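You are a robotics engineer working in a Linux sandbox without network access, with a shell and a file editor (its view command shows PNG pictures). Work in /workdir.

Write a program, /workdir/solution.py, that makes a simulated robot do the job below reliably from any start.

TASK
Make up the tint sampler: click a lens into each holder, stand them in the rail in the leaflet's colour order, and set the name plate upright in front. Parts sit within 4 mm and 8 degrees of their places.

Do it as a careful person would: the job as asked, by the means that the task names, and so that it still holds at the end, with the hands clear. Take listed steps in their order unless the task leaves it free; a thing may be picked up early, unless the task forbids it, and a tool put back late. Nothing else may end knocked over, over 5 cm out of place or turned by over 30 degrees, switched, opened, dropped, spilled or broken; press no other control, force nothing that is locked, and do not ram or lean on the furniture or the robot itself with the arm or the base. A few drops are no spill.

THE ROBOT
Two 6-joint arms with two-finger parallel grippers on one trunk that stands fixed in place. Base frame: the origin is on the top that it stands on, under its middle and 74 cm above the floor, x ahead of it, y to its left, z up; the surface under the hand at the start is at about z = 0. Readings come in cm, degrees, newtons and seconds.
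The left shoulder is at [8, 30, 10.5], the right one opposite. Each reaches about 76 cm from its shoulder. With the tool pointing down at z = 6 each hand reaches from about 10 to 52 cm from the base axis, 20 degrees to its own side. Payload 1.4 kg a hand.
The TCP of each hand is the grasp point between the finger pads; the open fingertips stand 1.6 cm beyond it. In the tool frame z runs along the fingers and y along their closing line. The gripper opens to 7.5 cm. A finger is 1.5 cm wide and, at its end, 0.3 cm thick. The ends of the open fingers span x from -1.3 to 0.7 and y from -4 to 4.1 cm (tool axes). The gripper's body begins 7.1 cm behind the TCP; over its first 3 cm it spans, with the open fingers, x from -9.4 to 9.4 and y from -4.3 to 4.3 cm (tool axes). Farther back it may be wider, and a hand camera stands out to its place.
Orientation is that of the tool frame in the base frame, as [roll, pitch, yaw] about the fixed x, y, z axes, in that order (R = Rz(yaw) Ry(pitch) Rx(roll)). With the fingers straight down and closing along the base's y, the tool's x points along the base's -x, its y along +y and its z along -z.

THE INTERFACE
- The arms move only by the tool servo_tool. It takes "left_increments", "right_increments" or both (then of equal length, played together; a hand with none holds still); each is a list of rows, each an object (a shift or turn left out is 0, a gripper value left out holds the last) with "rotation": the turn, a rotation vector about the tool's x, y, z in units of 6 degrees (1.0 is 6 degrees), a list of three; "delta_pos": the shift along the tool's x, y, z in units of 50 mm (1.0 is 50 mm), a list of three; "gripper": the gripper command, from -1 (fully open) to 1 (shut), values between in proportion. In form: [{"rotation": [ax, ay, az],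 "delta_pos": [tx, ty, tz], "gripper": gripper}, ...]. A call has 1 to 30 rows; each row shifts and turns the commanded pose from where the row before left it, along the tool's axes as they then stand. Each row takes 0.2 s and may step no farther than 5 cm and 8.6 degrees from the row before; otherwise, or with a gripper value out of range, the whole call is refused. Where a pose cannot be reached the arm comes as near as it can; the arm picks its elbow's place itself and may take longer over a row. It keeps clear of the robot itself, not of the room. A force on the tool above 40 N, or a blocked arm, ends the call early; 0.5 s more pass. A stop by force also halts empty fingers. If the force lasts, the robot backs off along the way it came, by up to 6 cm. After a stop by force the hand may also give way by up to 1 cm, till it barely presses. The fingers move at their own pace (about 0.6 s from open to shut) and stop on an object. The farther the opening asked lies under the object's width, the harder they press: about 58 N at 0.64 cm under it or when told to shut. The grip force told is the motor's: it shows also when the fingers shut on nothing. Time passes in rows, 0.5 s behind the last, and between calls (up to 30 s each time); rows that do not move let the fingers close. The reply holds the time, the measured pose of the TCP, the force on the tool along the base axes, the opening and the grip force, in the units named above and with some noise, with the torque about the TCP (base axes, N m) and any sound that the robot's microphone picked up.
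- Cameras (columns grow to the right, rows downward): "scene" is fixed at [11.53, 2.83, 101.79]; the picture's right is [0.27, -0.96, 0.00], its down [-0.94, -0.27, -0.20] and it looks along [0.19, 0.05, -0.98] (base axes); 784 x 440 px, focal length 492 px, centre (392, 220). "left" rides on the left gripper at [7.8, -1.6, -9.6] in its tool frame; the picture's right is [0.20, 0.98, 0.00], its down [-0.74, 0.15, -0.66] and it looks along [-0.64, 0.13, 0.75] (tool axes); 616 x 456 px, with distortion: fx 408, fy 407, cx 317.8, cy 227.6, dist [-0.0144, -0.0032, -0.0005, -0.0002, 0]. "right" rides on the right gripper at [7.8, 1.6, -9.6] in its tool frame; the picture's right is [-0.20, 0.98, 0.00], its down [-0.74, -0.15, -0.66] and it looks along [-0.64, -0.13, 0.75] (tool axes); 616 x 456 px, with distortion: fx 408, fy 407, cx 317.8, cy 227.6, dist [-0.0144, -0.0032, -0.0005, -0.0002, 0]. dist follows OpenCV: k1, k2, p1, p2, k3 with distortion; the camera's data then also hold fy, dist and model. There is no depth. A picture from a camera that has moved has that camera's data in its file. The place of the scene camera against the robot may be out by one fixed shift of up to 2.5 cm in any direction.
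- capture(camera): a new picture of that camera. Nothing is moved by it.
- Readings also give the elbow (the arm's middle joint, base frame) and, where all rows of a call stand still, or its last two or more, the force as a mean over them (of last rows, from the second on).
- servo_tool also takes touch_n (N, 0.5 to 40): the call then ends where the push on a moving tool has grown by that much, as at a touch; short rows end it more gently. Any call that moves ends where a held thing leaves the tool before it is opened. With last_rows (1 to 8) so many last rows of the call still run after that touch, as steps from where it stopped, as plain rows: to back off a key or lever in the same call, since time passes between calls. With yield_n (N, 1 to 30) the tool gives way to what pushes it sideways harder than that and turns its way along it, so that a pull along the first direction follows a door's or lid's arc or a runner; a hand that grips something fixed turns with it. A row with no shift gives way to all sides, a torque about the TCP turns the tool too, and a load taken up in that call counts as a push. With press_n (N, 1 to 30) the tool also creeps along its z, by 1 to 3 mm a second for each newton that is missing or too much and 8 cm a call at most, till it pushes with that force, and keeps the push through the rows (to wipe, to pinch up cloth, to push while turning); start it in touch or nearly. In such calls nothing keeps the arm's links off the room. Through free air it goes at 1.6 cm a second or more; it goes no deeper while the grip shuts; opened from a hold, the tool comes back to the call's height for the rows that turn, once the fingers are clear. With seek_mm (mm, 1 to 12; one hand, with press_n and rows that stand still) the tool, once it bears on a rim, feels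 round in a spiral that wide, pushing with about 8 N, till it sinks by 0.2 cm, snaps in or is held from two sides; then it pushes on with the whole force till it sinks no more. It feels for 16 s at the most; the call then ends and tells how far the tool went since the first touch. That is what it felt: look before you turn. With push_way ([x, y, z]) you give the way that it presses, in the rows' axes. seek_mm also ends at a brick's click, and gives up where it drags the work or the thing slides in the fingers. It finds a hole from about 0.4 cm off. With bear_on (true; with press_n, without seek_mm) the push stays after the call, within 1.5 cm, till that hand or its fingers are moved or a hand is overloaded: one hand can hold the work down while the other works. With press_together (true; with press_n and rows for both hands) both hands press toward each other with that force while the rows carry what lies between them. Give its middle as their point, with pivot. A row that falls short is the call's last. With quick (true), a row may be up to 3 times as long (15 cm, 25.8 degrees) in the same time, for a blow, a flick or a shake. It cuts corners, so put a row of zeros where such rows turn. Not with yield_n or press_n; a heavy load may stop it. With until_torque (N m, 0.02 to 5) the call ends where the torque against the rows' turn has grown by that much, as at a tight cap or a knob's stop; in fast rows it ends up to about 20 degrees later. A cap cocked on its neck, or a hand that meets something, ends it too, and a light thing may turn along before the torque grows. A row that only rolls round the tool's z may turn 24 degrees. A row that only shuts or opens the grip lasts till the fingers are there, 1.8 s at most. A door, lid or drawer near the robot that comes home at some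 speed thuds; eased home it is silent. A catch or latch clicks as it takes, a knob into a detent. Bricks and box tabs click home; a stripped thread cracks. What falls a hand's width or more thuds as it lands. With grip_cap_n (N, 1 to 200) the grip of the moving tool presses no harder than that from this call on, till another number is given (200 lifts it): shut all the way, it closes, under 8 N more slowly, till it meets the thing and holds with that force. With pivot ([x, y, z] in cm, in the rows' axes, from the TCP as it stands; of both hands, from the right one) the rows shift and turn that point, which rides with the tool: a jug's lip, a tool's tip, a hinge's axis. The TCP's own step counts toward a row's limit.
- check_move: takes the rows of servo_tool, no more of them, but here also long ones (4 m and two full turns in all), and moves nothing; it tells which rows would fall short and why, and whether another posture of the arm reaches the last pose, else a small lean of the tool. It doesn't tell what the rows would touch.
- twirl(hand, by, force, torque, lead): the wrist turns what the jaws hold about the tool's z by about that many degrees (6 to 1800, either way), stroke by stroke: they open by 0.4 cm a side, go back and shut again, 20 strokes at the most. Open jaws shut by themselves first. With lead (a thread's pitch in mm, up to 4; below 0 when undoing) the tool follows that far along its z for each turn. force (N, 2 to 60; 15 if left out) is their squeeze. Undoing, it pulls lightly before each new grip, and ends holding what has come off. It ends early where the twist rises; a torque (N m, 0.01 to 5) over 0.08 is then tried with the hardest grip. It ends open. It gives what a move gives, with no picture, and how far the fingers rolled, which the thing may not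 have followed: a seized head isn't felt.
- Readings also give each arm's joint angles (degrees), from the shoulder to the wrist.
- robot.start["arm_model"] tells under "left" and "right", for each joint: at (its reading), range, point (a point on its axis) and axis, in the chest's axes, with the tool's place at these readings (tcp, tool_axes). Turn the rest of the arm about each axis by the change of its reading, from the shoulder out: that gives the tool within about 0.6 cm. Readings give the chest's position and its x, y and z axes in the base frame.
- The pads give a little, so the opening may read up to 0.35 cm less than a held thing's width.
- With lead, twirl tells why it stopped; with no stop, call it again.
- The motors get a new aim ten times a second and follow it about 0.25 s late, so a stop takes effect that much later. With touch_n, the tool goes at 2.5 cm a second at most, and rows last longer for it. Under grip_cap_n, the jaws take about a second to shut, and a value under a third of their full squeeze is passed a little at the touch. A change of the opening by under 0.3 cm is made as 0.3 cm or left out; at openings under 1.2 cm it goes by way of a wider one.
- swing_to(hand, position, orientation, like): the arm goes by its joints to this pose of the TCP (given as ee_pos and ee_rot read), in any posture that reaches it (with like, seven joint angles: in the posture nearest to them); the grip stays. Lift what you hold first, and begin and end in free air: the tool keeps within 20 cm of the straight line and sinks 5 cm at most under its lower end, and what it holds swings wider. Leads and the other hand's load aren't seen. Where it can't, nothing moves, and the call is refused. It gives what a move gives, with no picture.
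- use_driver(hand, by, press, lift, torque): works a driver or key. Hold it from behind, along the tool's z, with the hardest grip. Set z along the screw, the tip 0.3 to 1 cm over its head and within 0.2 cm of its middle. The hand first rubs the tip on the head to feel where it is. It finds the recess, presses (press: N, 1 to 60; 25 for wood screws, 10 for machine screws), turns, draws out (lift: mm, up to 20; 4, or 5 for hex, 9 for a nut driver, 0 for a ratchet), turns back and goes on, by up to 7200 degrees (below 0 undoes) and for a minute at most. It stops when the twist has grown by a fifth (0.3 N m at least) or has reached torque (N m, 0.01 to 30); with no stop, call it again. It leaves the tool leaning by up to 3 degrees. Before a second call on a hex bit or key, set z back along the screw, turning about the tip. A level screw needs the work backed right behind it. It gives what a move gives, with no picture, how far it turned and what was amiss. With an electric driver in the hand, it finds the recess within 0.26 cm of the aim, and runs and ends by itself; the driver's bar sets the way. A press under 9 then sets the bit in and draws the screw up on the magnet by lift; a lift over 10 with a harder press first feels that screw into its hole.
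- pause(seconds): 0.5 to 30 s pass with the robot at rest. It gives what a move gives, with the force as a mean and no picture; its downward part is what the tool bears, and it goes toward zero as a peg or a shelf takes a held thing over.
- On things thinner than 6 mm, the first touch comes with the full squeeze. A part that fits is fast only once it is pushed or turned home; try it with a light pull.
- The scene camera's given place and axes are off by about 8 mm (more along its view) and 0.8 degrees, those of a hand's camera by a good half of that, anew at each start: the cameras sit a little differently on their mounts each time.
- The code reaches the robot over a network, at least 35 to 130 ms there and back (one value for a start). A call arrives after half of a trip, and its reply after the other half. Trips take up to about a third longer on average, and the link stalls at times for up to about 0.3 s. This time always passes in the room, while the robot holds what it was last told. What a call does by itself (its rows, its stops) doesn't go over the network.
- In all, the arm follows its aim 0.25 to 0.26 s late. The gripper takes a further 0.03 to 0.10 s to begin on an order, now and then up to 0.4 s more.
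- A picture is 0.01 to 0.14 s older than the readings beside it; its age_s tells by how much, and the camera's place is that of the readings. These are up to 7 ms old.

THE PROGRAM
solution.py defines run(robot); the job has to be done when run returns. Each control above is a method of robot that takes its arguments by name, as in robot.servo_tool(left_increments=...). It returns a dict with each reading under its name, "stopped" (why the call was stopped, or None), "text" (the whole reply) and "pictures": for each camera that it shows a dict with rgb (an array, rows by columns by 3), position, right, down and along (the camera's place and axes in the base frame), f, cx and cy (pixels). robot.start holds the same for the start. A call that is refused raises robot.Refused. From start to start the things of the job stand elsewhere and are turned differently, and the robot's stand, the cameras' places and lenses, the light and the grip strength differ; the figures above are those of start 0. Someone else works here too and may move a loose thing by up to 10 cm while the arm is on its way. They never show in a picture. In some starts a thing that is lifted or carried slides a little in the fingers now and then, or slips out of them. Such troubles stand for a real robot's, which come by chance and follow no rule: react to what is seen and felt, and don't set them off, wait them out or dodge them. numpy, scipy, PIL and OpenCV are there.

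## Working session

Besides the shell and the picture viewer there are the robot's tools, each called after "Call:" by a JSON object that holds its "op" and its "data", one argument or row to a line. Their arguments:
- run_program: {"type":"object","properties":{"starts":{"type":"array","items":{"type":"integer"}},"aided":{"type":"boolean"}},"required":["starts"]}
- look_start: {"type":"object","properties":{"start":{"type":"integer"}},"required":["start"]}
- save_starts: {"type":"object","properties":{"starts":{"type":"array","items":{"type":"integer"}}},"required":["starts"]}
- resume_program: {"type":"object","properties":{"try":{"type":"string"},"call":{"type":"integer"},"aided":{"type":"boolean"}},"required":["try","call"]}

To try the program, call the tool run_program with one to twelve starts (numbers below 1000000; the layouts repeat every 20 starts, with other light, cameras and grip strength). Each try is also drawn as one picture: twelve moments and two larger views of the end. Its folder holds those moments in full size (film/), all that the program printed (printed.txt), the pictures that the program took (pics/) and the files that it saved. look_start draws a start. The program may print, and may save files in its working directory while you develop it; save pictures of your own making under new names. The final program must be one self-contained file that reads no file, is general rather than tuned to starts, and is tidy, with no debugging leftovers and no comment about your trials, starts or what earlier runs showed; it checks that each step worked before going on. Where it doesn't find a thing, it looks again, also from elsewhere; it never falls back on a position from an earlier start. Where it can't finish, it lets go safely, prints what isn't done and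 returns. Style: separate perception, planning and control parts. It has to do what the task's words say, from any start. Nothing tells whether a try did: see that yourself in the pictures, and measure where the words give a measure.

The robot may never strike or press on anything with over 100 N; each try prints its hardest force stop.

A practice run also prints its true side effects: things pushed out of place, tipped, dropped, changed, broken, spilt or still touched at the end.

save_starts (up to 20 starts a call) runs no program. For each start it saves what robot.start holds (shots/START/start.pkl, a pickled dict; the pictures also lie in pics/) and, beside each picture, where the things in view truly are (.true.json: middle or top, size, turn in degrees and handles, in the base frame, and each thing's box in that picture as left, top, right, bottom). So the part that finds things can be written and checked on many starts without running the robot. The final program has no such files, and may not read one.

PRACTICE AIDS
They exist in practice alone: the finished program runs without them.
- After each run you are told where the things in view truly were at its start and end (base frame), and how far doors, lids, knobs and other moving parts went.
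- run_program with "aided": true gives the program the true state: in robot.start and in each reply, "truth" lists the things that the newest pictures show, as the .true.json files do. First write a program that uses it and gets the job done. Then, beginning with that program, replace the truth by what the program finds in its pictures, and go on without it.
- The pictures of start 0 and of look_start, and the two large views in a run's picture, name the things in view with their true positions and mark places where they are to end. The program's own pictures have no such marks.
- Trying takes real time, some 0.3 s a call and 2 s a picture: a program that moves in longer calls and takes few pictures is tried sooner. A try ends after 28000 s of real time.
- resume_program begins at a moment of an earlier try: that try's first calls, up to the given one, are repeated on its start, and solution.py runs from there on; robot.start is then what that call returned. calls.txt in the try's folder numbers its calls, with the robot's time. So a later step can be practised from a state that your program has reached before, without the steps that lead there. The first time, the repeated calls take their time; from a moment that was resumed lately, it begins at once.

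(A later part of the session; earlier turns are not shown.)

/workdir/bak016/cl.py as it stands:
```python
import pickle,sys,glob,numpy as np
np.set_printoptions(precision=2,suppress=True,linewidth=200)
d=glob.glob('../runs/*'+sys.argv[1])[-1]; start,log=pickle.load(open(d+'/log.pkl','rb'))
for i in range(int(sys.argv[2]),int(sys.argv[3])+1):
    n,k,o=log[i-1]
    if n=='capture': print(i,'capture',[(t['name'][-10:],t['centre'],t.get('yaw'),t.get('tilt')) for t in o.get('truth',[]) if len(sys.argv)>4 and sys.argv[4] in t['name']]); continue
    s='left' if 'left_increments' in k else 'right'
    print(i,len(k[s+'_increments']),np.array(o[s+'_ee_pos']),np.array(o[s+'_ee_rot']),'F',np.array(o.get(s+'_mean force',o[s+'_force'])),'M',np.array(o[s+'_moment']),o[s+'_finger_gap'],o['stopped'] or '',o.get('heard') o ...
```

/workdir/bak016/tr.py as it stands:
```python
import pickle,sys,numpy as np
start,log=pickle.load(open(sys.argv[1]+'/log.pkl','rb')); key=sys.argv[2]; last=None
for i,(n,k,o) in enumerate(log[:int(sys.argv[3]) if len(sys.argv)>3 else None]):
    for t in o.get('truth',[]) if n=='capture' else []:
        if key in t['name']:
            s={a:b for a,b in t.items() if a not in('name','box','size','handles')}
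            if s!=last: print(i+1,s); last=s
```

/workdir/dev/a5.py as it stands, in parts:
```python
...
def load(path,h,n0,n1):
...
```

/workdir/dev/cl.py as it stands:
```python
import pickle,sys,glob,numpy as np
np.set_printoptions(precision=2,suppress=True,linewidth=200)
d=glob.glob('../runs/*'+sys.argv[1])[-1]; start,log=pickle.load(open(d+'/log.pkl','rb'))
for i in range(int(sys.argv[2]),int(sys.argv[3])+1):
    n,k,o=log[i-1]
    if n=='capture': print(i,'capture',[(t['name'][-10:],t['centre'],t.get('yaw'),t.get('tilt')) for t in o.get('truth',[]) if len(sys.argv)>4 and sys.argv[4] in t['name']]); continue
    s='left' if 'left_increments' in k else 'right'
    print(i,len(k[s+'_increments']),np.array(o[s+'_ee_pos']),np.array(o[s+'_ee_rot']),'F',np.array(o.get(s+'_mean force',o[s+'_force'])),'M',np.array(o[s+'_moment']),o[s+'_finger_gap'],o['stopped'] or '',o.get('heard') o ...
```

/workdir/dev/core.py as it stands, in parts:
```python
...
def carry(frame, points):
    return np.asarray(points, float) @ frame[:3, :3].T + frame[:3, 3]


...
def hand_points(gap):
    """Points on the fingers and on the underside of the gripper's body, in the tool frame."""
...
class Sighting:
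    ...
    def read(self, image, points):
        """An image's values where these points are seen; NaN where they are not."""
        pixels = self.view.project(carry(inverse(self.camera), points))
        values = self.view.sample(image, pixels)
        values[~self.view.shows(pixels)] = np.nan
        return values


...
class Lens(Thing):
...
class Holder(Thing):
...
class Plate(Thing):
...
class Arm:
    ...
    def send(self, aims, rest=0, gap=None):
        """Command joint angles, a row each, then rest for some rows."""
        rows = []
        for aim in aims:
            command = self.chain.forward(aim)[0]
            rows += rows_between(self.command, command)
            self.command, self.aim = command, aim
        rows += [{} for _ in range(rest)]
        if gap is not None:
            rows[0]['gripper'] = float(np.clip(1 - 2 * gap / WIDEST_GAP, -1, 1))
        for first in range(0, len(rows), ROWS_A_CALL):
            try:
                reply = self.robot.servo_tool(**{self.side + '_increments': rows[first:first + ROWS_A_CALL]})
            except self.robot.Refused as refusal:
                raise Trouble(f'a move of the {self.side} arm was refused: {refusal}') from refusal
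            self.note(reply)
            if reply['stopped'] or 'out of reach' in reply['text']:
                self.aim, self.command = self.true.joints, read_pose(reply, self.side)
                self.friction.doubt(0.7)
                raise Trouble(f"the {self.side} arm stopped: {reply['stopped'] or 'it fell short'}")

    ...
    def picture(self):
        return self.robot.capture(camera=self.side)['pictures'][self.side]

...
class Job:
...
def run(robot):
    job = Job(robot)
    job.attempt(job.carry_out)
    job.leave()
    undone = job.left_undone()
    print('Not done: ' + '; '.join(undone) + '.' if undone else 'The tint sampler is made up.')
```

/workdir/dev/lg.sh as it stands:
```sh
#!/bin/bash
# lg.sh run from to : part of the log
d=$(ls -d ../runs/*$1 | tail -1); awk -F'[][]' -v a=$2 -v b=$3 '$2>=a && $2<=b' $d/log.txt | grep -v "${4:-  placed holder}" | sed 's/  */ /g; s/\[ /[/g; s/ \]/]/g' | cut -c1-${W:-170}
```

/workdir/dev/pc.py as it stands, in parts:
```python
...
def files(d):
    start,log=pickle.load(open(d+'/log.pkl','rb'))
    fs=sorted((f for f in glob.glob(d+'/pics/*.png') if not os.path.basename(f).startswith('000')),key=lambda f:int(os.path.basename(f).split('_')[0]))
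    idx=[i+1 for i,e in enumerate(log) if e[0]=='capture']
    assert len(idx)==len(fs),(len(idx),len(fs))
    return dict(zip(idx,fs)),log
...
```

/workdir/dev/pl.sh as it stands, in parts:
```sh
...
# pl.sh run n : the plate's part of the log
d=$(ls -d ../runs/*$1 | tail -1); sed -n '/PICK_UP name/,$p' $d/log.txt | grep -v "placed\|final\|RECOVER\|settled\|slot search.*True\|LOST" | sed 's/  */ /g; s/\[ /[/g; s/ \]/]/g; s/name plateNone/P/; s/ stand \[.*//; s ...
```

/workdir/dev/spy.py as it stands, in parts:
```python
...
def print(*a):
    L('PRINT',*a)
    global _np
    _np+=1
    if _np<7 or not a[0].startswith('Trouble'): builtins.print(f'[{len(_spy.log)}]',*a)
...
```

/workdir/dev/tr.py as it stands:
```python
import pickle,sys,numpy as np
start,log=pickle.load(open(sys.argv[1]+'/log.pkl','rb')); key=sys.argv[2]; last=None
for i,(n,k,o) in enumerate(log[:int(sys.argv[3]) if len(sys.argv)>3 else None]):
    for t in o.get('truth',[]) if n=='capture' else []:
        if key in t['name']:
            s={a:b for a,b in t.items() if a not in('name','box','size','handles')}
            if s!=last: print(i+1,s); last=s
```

View /workdir/dev/m1.png

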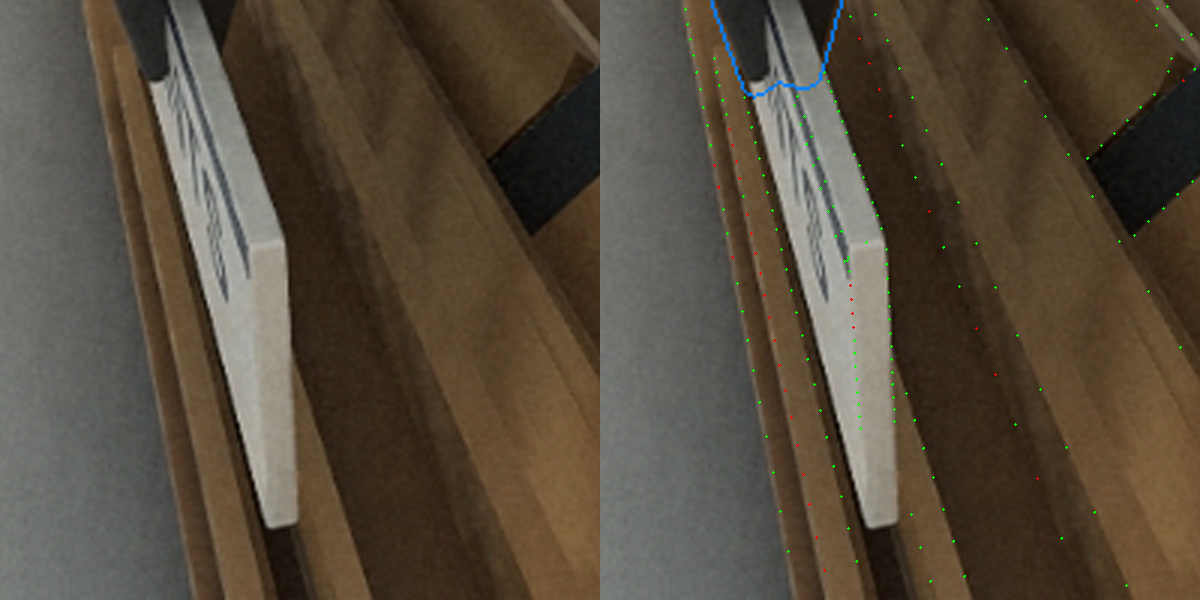

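```bash
cd /workdir/dev && cat > ins.py <<'E'
import sys,glob,re,numpy as np
np.set_printoptions(precision=2,suppress=True,linewidth=200)
ok=[]
for d in sorted(glob.glob('../runs/'+sys.argv[1]+'*')):
    T=open(d+'/log.txt').read().split('INSERT')[1:]
    for t in T:
        t=re.split(r'PICK_UP|RECOVER|INSPECT',t)[0]; head=t.split('\n')[0]
        plate=head.endswith('90')
        f=[np.array(x.split(),float) for x in re.findall(r'foot \[(.*?)\]',t)]; sh=re.findall(r'short (\S+)',t); bad='Trouble' in t
        call=re.findall(r'\[(\d+)\]',t)
        if plate: 
            if len(sys.argv)>2: print(d[-3:],call[0],'plate',sh,bad)
        elif bad: print(d[-3:],call[0],head[:6],head.split()[-2] if 0 else re.findall(r'[-\d.]+',head)[1],*f[-4:],sh,t.split('Trouble:')[1][:30].strip())
        elif len(f)>=3: ok.append(np.r_[f[-3],f[-2],f[-1],float(sh[0])])
print(len(ok)); print(np.percentile(ok,[0,10,50,90,100],axis=0))
E
python3 ins.py 017 p; ./lg.sh 017_start203 56 76
```

```text
200 452  right -11.5 [ 3.44 -0.08  0.49] [2.8  0.03 0.07] [ 2.67  0.11 -0.05] [3.56 0.06 0.38] [] the holder does not go into i
200 573 plate ['0.95'] True
200 606 plate ['0.82'] True
200 633 plate ['0.83'] True
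200 654 plate ['0.77'] False
201 338  left  5.79 [] the left arm stopped: stopped
201 546  right 11.63 [4.06 0.01 0.77] [ 2.79 -0.02 -0.02] [ 2.72  0.06 -0.02] [3.52 0.03 0.44] [] the holder does not go into i
201 608 plate ['0.76'] False
202 407  left  5.81 [3.76 0.12 0.35] [ 2.88 -0.04 -0.04] [ 2.85 -0.09 -0.04] [3.64 0.04 0.33] [] the holder does not go into i
202 537  right 11.58 [ 3.52 -0.13  0.54] [ 2.97  0.18 -0.22] [ 2.91  0.19 -0.26] [3.57 0.22 0.52] [] the holder does not go into i
202 589 plate [] True
202 593 plate [] True
202 597 plate ['0.01'] False
204 493 plate [] True
204 497 plate ['-0.05'] False
205 519  right 11.53 [ 3.21 -0.21  0.35] [ 2.76 -0.05  0.04] [2.6  0.03 0.  ] [ 3.54 -0.01  0.38] [] the holder does not go into i
205 546  right 11.44 [ 3.29 -0.09  0.43] [ 2.84 -0.18 -0.02] [ 2.67 -0.08 -0.07] [ 3.56 -0.03  0.29] [] the holder does not go into i
206 535  left  -5.84 [ 2.88  0.07 -0.14] [ 2.79 -0.06 -0.13] [ 2.59 -0.1  -0.16] [ 3.3  -0.01  0.31] [] the holder does not go into i
206 598 plate ['1.07'] True
206 630 plate ['0.94'] True
206 645 plate ['0.96'] True
206 657 plate ['0.01'] False
207 608 plate [] True
207 668 plate [] True
207 686 plate ['0.06'] False
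208 327  right -11.61 [ 3.65 -0.08  1.93] [ 3.53 -0.1   0.59] [] the right camera does not sho
208 534 plate ['1.1'] True
208 558 plate ['1.08'] True
208 579 plate ['1.05'] True
208 594 plate ['1.08'] True
208 624 plate ['1.07'] True
208 645 plate ['1.06'] True
208 669 plate ['1.07'] True
208 699 plate ['1.0'] True
209 403  left  5.88 [3.63 0.02 0.59] [ 2.77 -0.1   0.1 ] [ 2.62 -0.2   0.07] [ 3.41 -0.09  0.38] [] the holder does not go into i
209 565  right 0.09 [3.07 0.16 1.44] [] something holds the right arm
209 659 plate [] True
209 716 plate [] True
209 725 plate ['0.75'] True
210 379  right 11.59 [ 4.21 -0.02  0.75] [ 3.01  0.06 -0.23] [ 2.99  0.19 -0.37] [ 3.43 -0.03  0.36] [] the holder does not go into i
210 575 plate [] True
210 583 plate ['1.12'] True
210 598 plate ['0.14'] False
211 273  left  17.39 [] the holder has slid in the fi
211 570  right 11.6 [3.4  0.09 0.3 ] [ 2.94  0.36 -0.62] [ 2.85  0.45 -0.75] [3.57 0.12 0.48] [] the holder does not go into i
211 589  right 11.6 [ 3.65 -0.02  0.33] [ 2.96  0.22 -0.51] [ 2.88  0.26 -0.52] [ 3.55 -0.03  0.55] [] the holder does not go into i
211 618  right 11.61 [ 3.63 -0.    0.38] [ 2.94  0.09 -0.28] [ 2.89  0.2  -0.42] [ 3.51 -0.02  0.33] [] the holder does not go into i
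211 641  right 11.62 [ 3.85 -0.07  0.65] [ 2.92  0.18 -0.09] [ 2.73  0.29 -0.36] [3.55 0.08 0.44] [] the holder does not go into i
211 656  right 11.62 [ 3.9  -0.01  0.5 ] [ 2.95  0.12 -0.1 ] [ 2.91  0.27 -0.22] [3.49 0.02 0.44] [] the holder does not go into i
211 703 plate ['0.97'] True
211 727 plate ['-0.03'] False
77
[[ 1.1  -0.13 -0.12  1.05 -0.11 -0.19 -0.12 -0.12 -0.16 -0.1 ]
 [ 1.72 -0.04  0.03  1.62 -0.07 -0.07  0.03 -0.08 -0.06  0.01]
 [ 1.92  0.    0.13  1.81  0.01 -0.02  0.27  0.01  0.    0.12]
 [ 2.36  0.06  0.29  2.03  0.07  0.03  0.52  0.09  0.05  0.2 ]
 [ 2.47  0.15  0.4   2.38  0.15  0.08  1.53  0.17  0.12  0.61]]
[58] LAY_IN left holderNone@[-11.95 16.94 0.9]/-4 [-11.95 16.94 2.21]/-27
[60] look left [-0.02 -0.04 0.01 0.04 0.03 0.04] load [-0.02 0.01 0.07 0.35 0.28 0.] 0.87 4.03 stand [0.14 0.11] 0.06 0.96 96
[60] confirmed holderNone@[-11.97 16.93 0.9]/-4 0.91 76 
[65] settled 0.05 from [-0.01 -0.03 0.08] in 3 to 0.9
[66] look left [-0. -0. 0.03 -0.01 0.08 -0.01] load [0. 0. 0. 0. 0. 0.] 0.87 4.03 stand [0.14 0.11] 0.06 0.88 40
[66] confirmed holderNone@[-11.96 16.95 0.9]/-4 0.89 56 
[67] settled 0.05 from [0.02 0.01 -0.07] in 1 to 0.9
[68] look left [-0.01 0. -0. -0.01 0.01 0.02] load [0. 0. 0. 0. 0. 0.] 0.87 4.03 stand [0.14 0.11] 0.06 0.92 39
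[68] confirmed holderNone@[-11.98 16.94 0.9]/-4 0.92 59 
[70] let go lens2@[-11.93 16.95 2.28]/-27 
[71] CLICK left holder2@[-11.98 16.94 0.9]/-4 [0.51 -0.22 2.46]/157
[73] look left [-0. -0.01 -0.02 0.01 -0.02 -0.01] stand [0.14 0.13] 0.04 0.95 195
[73] confirmed holder2@[-11.96 16.94 0.9]/-4 0.93 69 [-0.27 0.32 0.07]
[73] PRINT Trouble: the lens is not in its holder.
[73] RECOVER
[75] FIND_AGAIN lens2@[-11.93 16.95 2.28]/-27
```

```bash
cd /workdir/dev && export OMP_NUM_THREADS=1 OPENBLAS_NUM_THREADS=1; grep -n "not in its holder" -B1 ../runs/017_start203/log.txt | cut -c1-140 | head -8; grep -m12 "recognise" ../runs/017_start203/log.txt | cut -c1-150 | head -5; grep -h "PRINT" ../runs/017_start203/log.txt | sed 's/.*PRINT//' | sort | uniq -c; python3 pc.py 017_start203 73 77 331
```

```text
53-[73]   confirmed holder2@[-11.96  16.94   0.9 ]/-4 0.93 69  [-0.27  0.32  0.07]
54:[73] PRINT Trouble: the lens is not in its holder.
[661]  recognise holderNone@[-11.93 -25.36   0.9 ]/-2 0.9 [array([0.96, 0.38, 0.7 ], dtype=float32)] True
      1  Not done: 7 lenses are not clicked in; 7 holders are not in the rail; 1 name plate is not in its place.
      1  Trouble: the holder is not where it was.
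      4  Trouble: the left arm has no clear way to [-19.   29.   12.9].
      4  Trouble: the lens has not clicked.
      1  Trouble: the lens is not in its holder.
      8  Trouble: the lens is not to be found.
     51  Trouble: the right arm stopped: it fell short.Traceback (most recent call last):
  File "/workdir/dev/pc.py", line 22, in <module>
    im=cv2.imread(F[c])[::-1,::-1].copy()
                  ~^^^
KeyError: 331
```

```bash
cd /workdir/dev && export OMP_NUM_THREADS=1 OPENBLAS_NUM_THREADS=1; grep -n "PRINT\|CLICK\|PICK_UP\|LAY_IN\|FIND_AGAIN\|SET_DOWN" ../runs/017_start203/log.txt | cut -d: -f2- | sed 's/  */ /g' | cut -c1-110 | awk 'NR>=14' | head -44; python3 - <<'E'
import pickle
s,log=pickle.load(open('../runs/017_start203/log.pkl','rb'))
k=[i for i,e in enumerate(log) if 'out of reach' in e[2].get('text','')]
print(k[:6]); print(log[k[0]][2]['text'][:900])
E
```

```text
[284] FIND_AGAIN lens2@[-11.93 16.95 2.28]/-27
[305] PRINT Trouble: the left arm has no clear way to [-19. 29. 12.9].
[352] PRINT Trouble: the lens is not to be found.
[354] FIND_AGAIN lens2@[-11.93 16.95 2.28]/-27
[422] PRINT Trouble: the lens is not to be found.
[424] FIND_AGAIN lens2@[-11.93 16.95 2.28]/-27
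[492] PRINT Trouble: the lens is not to be found.
[494] FIND_AGAIN lens2@[-11.93 16.95 2.28]/-27
[562] PRINT Trouble: the lens is not to be found.
[564] FIND_AGAIN lens2@[-11.93 16.95 2.28]/-27
[632] PRINT Trouble: the lens is not to be found.
[634] PICK_UP lens5@[ -4.99 -26.86 2.3 ]/1 move(right 0.3 pitch 0)
[643] LAY_IN right holderNone@[-12.05 -25.12 0.9 ]/-2 [-12.08 -25.02 2.21]/18
[655] CLICK right holder5@[-12.04 -25.16 0.9 ]/-2 [0.52 0.19 2.46]/-160
[657] PRINT Trouble: the holder is not where it was.
[659] FIND_AGAIN holder5@[-12.04 -25.16 0.9 ]/-2
[661] CLICK right holder5@[-11.93 -25.36 0.9 ]/-2 [0.52 0.19 2.46]/-160
[671] PRINT Trouble: the lens has not clicked.
[673] CLICK right holder5@[-11.92 -25.4 0.9 ]/-3 [0.52 0.19 2.46]/-160
[683] PRINT Trouble: the lens has not clicked.
[685] CLICK right holder5@[-11.92 -25.39 0.9 ]/-3 [0.52 0.19 2.46]/-160
[695] PRINT Trouble: the lens has not clicked.
[697] CLICK right holder5@[-11.9 -25.4 0.9]/-3 [0.52 0.19 2.46]/-160
[707] PRINT Trouble: the lens has not clicked.
[709] CLICK right holder5@[-11.76 -25.26 0.9 ]/-2 [0.09 0.03 2.57]/-160
[714] PRINT Trouble: the right arm stopped: it fell short.
[717] CLICK right holder5@[-11.73 -25.3 0.9 ]/-2 [0.53 0.19 2.46]/-160
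[718] PRINT Trouble: the right arm stopped: it fell short.
[720] CLICK right holder5@[-11.73 -25.3 0.9 ]/-2 [0.2 0.07 2.33]/-160
[721] PRINT Trouble: the right arm stopped: it fell short.
[723] PICK_UP lens3@[ -4.9 -34.51 2.3 ]/4 move(right 0.3 pitch 0)
[724] PRINT Trouble: the right arm stopped: it fell short.
[726] PICK_UP lens4@[ 2.59 27.02 2.3 ]/5 move(left 0.3 pitch 0)
[727] PRINT Trouble: the right arm stopped: it fell short.
[729] PICK_UP lens6@[-4.92 34.53 2.3 ]/-6 move(left 0.3 pitch 0)
[730] PRINT Trouble: the right arm stopped: it fell short.
[732] PICK_UP lens0@[ 2.49 34.5 2.3 ]/-6 move(left 0.3 pitch 0)
[733] PRINT Trouble: the right arm stopped: it fell short.
[735] PICK_UP lens1@[ 2.58 -26.95 2.3 ]/4 move(right 0.3 pitch 0)
[736] PRINT Trouble: the right arm stopped: it fell short.
[738] PICK_UP lens3@[ -4.9 -34.51 2.3 ]/4 move(right 0.4 pitch 0)
[739] PRINT Trouble: the right arm stopped: it fell short.
[741] PICK_UP lens1@[ 2.58 -26.95 2.3 ]/4 move(right 0.9 pitch 0)
[742] PRINT Trouble: the right arm stopped: it fell short.
[713, 715, 717, 720, 723, 726]
clock: 1423.1
left_ee_pos: [27.3, 37.61, 12.25]
left_ee_rot: [179.7, 15.5, -164.7]
left_force: [-0.5, -0.3, -0.3]
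left_moment: [0.01, 0.03, 0.03]
left_finger_gap: 0.0
left_grasp_force: 45.3
left_joint angles: [-19.5, -14.8, 0.0, 117.3, 62.0, 89.2, -4.0]
left_elbow: [1.5, 28.38, 35.99]
right_ee_pos: [26.33, -22.69, 4.26]
right_ee_rot: [179.0, 23.0, -161.5]
right_force: [-0.3, 0.1, 9.7]
right_moment: [-0.05, 0.06, -0.03]
right_finger_gap: 0.0
right_grasp_force: 45.9
right_joint angles: [19.2, -22.4, 0.0, 141.8, 37.5, 89.3, 0.6]
right_elbow: [-1.6, -32.59, 34.89]
right hand out of reach, approached as far as the arm can: row 2 (row 2: the arm would meet the robot's body; short by 2.1 cm and 4.0 degrees)
right joints allow a turn about the tool's z of: [130.0, 0.0]
chest position: [0.01, -0.0, 10.51]
chest axes: [[1.0, 0.0, 0.0001], [0.0, 1.0, -0.0001], [-0.0001, 0.0001, 1.0]]
```

```bash
cd /workdir/dev && export OMP_NUM_THREADS=1 OPENBLAS_NUM_THREADS=1; ./lg.sh 017_start203 643 671 | sed 's/ stand \[.*//'; python3 tr.py ../runs/017_start203 "green" 720 | cut -c1-120;  python3 - <<'E'
import pickle
s,log=pickle.load(open('../runs/017_start203/log.pkl','rb'))
for i in (713,715,717,720,723,726,729):
    t=log[i][2]['text']; print(i+1,len(log[i][1]['right_increments']),log[i][2]['right_ee_pos'],log[i][2]['right_ee_rot'],[l[50:260] for l in t.split('\n') if 'reach' in l])
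E
python3 pc.py 017_start203 73 645 653 657
```

```text
[643] LAY_IN right holderNone@[-12.05 -25.12 0.9]/-2 [-12.08 -25.02 2.21]/18
[645] look right [0.05 0.02 -0. -0.02 0.08 -0.03] load [-0.06 -0.01 0.19 -0.63 0.76 0.] 0.9 4.0
[645] confirmed holderNone@[-12.03 -25.13 0.9]/-2 0.85 81 
[651] settled 0.05 from [-0.13 0.04 0.05] in 4 to 0.8
[652] look right [-0.01 0. 0.02 -0.01 0.01 -0.] load [0. 0. 0. 0. 0. 0.] 0.9 4.0
[652] confirmed holderNone@[-12.04 -25.16 0.9]/-2 0.91 70 
[654] let go lens5@[-12.03 -24.99 2.42]/19 
[655] CLICK right holder5@[-12.04 -25.16 0.9]/-2 [0.52 0.19 2.46]/-160
[657] look right [-0. -0. -0. 0.01 -0.02 0.05]
[657] PRINT Trouble: the holder is not where it was.
[657] RECOVER
[659] FIND_AGAIN holder5@[-12.04 -25.16 0.9]/-2
[661] recognise holderNone@[-11.93 -25.36 0.9]/-2 0.9 [array([0.96, 0.38, 0.7], dtype=float32)] True
[661] look right [0.02 0.01 -0.01 -0.06 0.04 0.03]
[661] CLICK right holder5@[-11.93 -25.36 0.9]/-2 [0.52 0.19 2.46]/-160
[663] look right [-0.02 -0. 0. 0.02 -0.06 -0.01]
[663] confirmed holder5@[-11.95 -25.39 0.9]/-3 0.75 75 [1.15 0.42 0.86]
[665] look right [-0. -0.02 0.01 0.07 -0.01 0.01]
[665] confirmed holder5@[-11.93 -25.41 0.9]/-3 0.81 74 [1.16 0.41 0.85]
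[666] press 13 force [-0.19 -0.34 14.72] off [0.17 0.02 0.03] 
[667] press 19 force [-0.62 -0.7 20.41] off [0.16 0.04 -0.04] 
[668] press 25 force [-0.57 -0.77 26.34] off [0.12 0.02 -0.1] 
[669] press 31 force [-0.57 -0.93 30.01] off [-0.09 -0.04 -0.38] 
[671] look right [-0. 0. 0.01 -0.03 -0. 0.09]
[671] confirmed holder5@[-11.92 -25.4 0.9]/-3 0.72 74 [1.16 0.42 0.86]
[671] PRINT Trouble: the lens has not clicked.
[671] RECOVER
3 {'centre': [33.5, -25.0, 2.3], 'yaw': -90.0, 'tilt': 0, 'foot_top_z': [2.1, 2.5]}
645 {'centre': [26.0, -23.2, 5.3], 'yaw': -82.0, 'tilt': 2, 'foot_top_z': [5.0, 5.6]}
652 {'centre': [26.5, -23.0, 2.3], 'yaw': -82.0, 'tilt': 2, 'foot_top_z': [2.0, 2.6]}
657 {'centre': [26.8, -23.2, 1.7], 'yaw': -77.0, 'tilt': 10, 'foot_top_z': [1.1, 2.3]}
671 {'centre': [26.8, -23.3, 1.7], 'yaw': -77.0, 'tilt': 9, 'foot_top_z': [1.1, 2.3]}
695 {'centre': [26.7, -23.3, 1.8], 'yaw': -77.0, 'tilt': 3, 'foot_top_z': [1.5, 2.1]}
707 {'centre': [26.7, -23.3, 1.7], 'yaw': -76.0, 'tilt': 0, 'foot_top_z': [1.5, 1.9]}
714 4 [26.33, -22.69, 4.26] [179.0, 23.0, -161.5] ["arm can: row 2 (row 2: the arm would meet the robot's body; short by 2.1 cm and 4.0 degrees)"]
716 8 [26.34, -22.68, 4.25] [179.0, 23.1, -161.5] ["arm can: row 1 (row 1: the arm would meet the robot's body; short by 0.6 cm and 0.0 degrees)"]
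718 7 [26.34, -22.68, 4.25] [179.0, 23.1, -161.5] ["arm can: row 1 (row 1: the arm would meet the robot's body; short by 1.9 cm and 6.0 degrees)"]
721 8 [26.35, -22.67, 4.25] [179.0, 23.1, -161.5] ["arm can: row 1 (row 1: the arm would meet the robot's body; short by 2.2 cm and 6.0 degrees)"]
724 19 [25.5, -20.75, 4.48] [173.1, 23.0, -161.8] ["arm can: row 1 (row 1: the arm would meet the robot's body; short by 1.3 cm and 3.0 degrees)"]
727 15 [25.52, -20.79, 4.47] [173.3, 23.0, -161.8] ["arm can: row 1 (row 1: the arm would meet the robot's body; short by 1.1 cm and 2.0 degrees)"]
730 15 [25.57, -20.82, 4.43] [173.4, 23.0, -161.9] ["arm can: row 1 (row 1: the arm would meet the robot's body; short by 1.1 cm and 2.0 degrees)"]Traceback (most recent call last):
  File "/workdir/dev/pc.py", line 22, in <module>
    im=cv2.imread(F[c])[::-1,::-1].copy()
                  ~^^^
KeyError: 653
```

```bash
cd /workdir/dev && export OMP_NUM_THREADS=1 OPENBLAS_NUM_THREADS=1; python3 cl.py 017_start203 650 657 | cut -c1-150; python3 - <<'E'
import pickle
s,log=pickle.load(open('../runs/017_start203/log.pkl','rb'))
for c in (645,652,657,661):
    print(c,[(t['centre'],t.get('yaw'),t.get('tilt')) for t in log[c-1][2]['truth'] if 'holder' in t['name'] and t['centre'][1]<-20])
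E
python3 pc.py 017_start203 73 645 652 657
```

```text
650 2 [ 26.46 -22.33   3.45] [ 178.5    5.2 -160.8] F [0.5 1.  0. ] M [-0.04  0.02  0.  ] 4.0  
651 2 [ 26.43 -22.32   3.45] [ 178.5    5.2 -160.7] F [ 0.1 -0.8 -1.7] M [0.   0.02 0.04] 4.0  
652 capture []
653 1 [ 26.45 -22.32   3.45] [ 178.5    5.2 -160.7] F [ 0.5 -0.1 -0.9] M [0.02 0.04 0.06] 4.0  
654 3 [ 26.43 -22.23   3.51] [ 178.     5.2 -160.9] F [-0.28  0.3   1.93] M [-0.06 -0.03 -0.02] 5.19  
655 8 [ 26.61 -22.16   5.67] [ 177.9    5.6 -160.9] F [ 0.05  0.37 -1.69] M [ 0.   -0.05  0.03] 5.19  
656 4 [ 26.94 -22.46   5.35] [ 179.2    3.9 -161.6] F [-2.18 -0.76 -0.78] M [-0.01 -0.05  0.02] 0.0  
657 capture []
645 [([23.7, -23.1, 1.3], -92.0, 0)]
652 [([23.7, -23.1, 1.3], -92.0, 0)]
657 [([23.8, -23.3, 1.3], -92.0, 0)]
661 [([23.8, -23.3, 1.3], -92.0, 0)]
```

View /workdir/dev/m1.png

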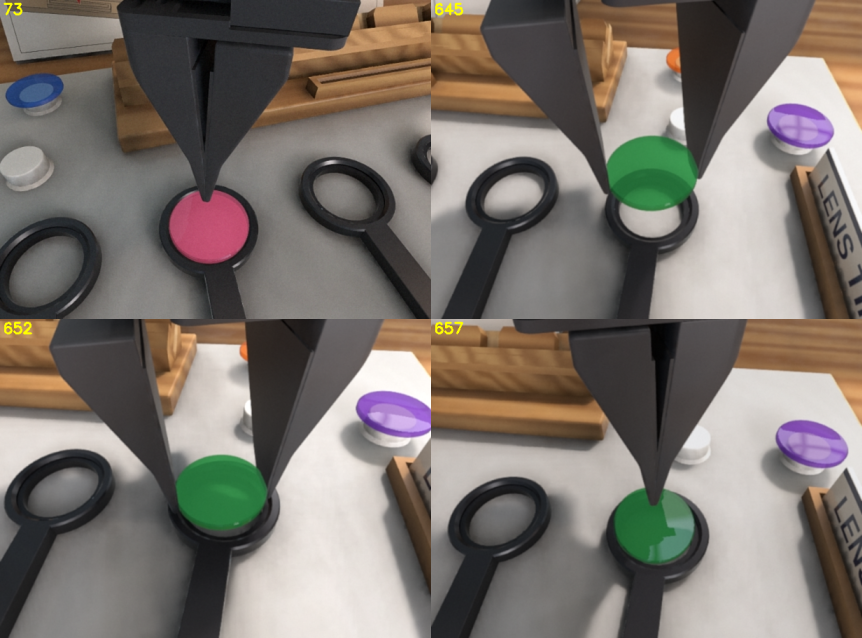

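```bash
cd /workdir/dev && export OMP_NUM_THREADS=1 OPENBLAS_NUM_THREADS=1; cat > li.py <<'E'
import pickle,sys,glob,re,numpy as np,core as S
np.set_printoptions(precision=2,suppress=True,linewidth=200)
A=[];P=[]
for d in sorted(glob.glob('../runs/'+sys.argv[1]+'*')):
    s,log=pickle.load(open(d+'/log.pkl','rb')); R=pickle.load(open(d+'/looks.pkl','rb'))
    for a,b in zip(R,R[1:]):
        if a['held']=='lens' and b['held'] is None and (a['tool']@a['load'])[2,3]<3:
            ta,tb=log[a['call']-1][2].get('truth'),log[b['call']-1][2].get('truth')
            if not ta: continue
            L=[t for t in ta if t['name'].endswith('lens') and 2<t['centre'][2]<2.8 and t['centre'][0]<32.5]
            if not L: continue
            l=L[0]; l2=[t for t in tb if t['name']==l['name']]
            if not l2: continue
            l2=l2[0]; f=a['tool']@a['load']; tips=S.carry(a['tool'],S.hand_points(a['gap']))[:,2].min()
            call=a['call']; s_=a['side']; mv=np.array(log[call+1][2][s_+'_ee_pos'])-log[call-1][2][s_+'_ee_pos']
            row=np.r_[f[2,3]-l['centre'][2],tips-1.7,np.array(l2['centre'][:2])-l['centre'][:2],l['tilt'],l2['tilt'],np.linalg.norm(mv)]
            A.append(row)
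            if l2['tilt']>2 or row[-1]>0.08: print(d[-3:],call,l['name'],row,l2['centre'])
    P+=[len(re.findall(' press ',t.split('confirmed')[2] if t.count('confirmed')>2 else '')) for t in open(d+'/log.txt').read().split('CLICK')[1:]]
print(len(A)); print(np.percentile(A,[0,10,50,90,100],axis=0)); print(np.bincount(P))
E
python3 li.py 017
```

```text
Traceback (most recent call last):
  File "/workdir/dev/li.py", line 15, in <module>
    call=a['call']; s_=a['side']; mv=np.array(log[call+1][2][s_+'_ee_pos'])-log[call-1][2][s_+'_ee_pos']
                                                                            ~~~~~~~~~~~~~~^^^^^^^^^^^^^^
KeyError: 'left_ee_pos'
```

```bash
cd /workdir/dev && export OMP_NUM_THREADS=1 OPENBLAS_NUM_THREADS=1; sed -i "s/-log\[call-1\]\[2\]\[s_+'_ee_pos'\]/-log[call][2][s_+'_ee_pos']/" li.py; python3 li.py 017; grep -h " press 1[39]\| press 25\| press 31" ../runs/017*/log.txt | awk '{print $3, ($NF=="snap"||$NF~/snap/)}' | sort | uniq -c
```

```text
200 92 purple lens [-0.04  0.09  0.1   0.1   1.    0.    0.13] [31.5, -18.2, 1.7]
203 652 green lens [ 0.12  0.12  0.3  -0.2   2.   10.    0.11] [26.8, -23.2, 1.7]
209 267 orange lens [-0.15  0.06  0.    0.1   1.    0.    0.09] [21.2, -20.0, 1.7]
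210 184 orange lens [-0.11  0.14  0.1   0.    2.    0.    0.09] [31.4, -28.2, 1.7]
79
[[-0.19  0.05 -0.1  -0.2   0.    0.    0.  ]
 [-0.1   0.08 -0.1  -0.1   0.    0.    0.01]
 [-0.03  0.11  0.    0.    1.    0.    0.02]
 [ 0.02  0.16  0.1   0.1   2.    0.    0.05]
 [ 0.12  0.18  0.3   0.1   3.   10.    0.13]]
[ 6  5 71  0  4]
     75 13 0
      6 13 1
      4 19 0
     71 19 1
      4 25 0
      4 31 0
```

```bash
cd /workdir/dev && export OMP_NUM_THREADS=1 OPENBLAS_NUM_THREADS=1; cat > keep.py <<'E'

import io,os
def _shapes(job=None):
    d={'lens':Lens.bare,'holder':Holder.bare,'filled':Holder.filled,'plate':Plate.bare}
    if hasattr(Plate,'whole'): d['whole']=Plate.whole
    return d
class _P(pickle.Pickler):
    def persistent_id(s,o):
        if isinstance(o,(StandShape,BoardShape)): return type(o).__name__
        if type(o).__name__ in('Spy','Fake'): return 'robot'
        for k,v in _shapes().items():
            if o is v: return k
def _keep(job,call,folder='.'):
    job.planner.strains={}
    b=io.BytesIO(); _P(b).dump(job); os.makedirs(folder+'/states',exist_ok=True); open(f'{folder}/states/{call}.pkl','wb').write(b.getvalue())
E
cat > replay.py <<'E'
import sys,glob,pickle,os,pc
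d=glob.glob('../runs/*'+sys.argv[1])[-1]; F,log=pc.files(d); start,_=pickle.load(open(d+'/log.pkl','rb'))
import core; src=open('keep.py').read().replace("job.planner.strains={}","st=job.planner.strains; job.planner.strains={}").replace(".write(b.getvalue())",".write(b.getvalue()); job.planner.strains=st")
core.pickle=pickle; exec(src,core.__dict__)
class Fake:
    class Refused(Exception): pass
    def __init__(s): s.start=start; s.n=0
    def capture(s,camera):
        s.n+=1; assert log[s.n-1][0]=='capture',s.n
        return {'pictures':{camera:pc.picture(F,log,s.n)}}
    def servo_tool(s,**k):
        s.n+=1; assert log[s.n-1][0]=='servo_tool' and [len(v) for v in k.values()]==[len(v) for v in log[s.n-1][1].values()],s.n
        return log[s.n-1][2]
f=Fake(); ns=core.Job.next_step
def ns2(s):
    core._keep(s,f.n,d)
    if f.n>int(sys.argv[2]): sys.exit()
    return ns(s)
core.Job.next_step=ns2; core.run(f)
E
(timeout 560 python3 replay.py 017_start203 712 2>&1 | tail -2) & (timeout 560 python3 replay.py 017_start211 680 2>&1 | tail -2); wait; ls ../runs/017_start203/states ../runs/017_start211/states | sort -n | tail -30 | tr '\n' ' '
```

```text
Trouble: the holder does not go into its slot.
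Trouble: the holder does not go into its slot.
167.pkl 190.pkl 202.pkl 214.pkl 223.pkl 231.pkl 254.pkl 262.pkl 275.pkl 284.pkl 291.pkl 343.pkl 354.pkl 371.pkl 414.pkl 424.pkl 487.pkl 494.pkl 521.pkl 564.pkl 587.pkl 616.pkl 634.pkl 639.pkl 654.pkl 655.pkl 659.pkl 661.pkl 672.pkl 691.pkl 
```

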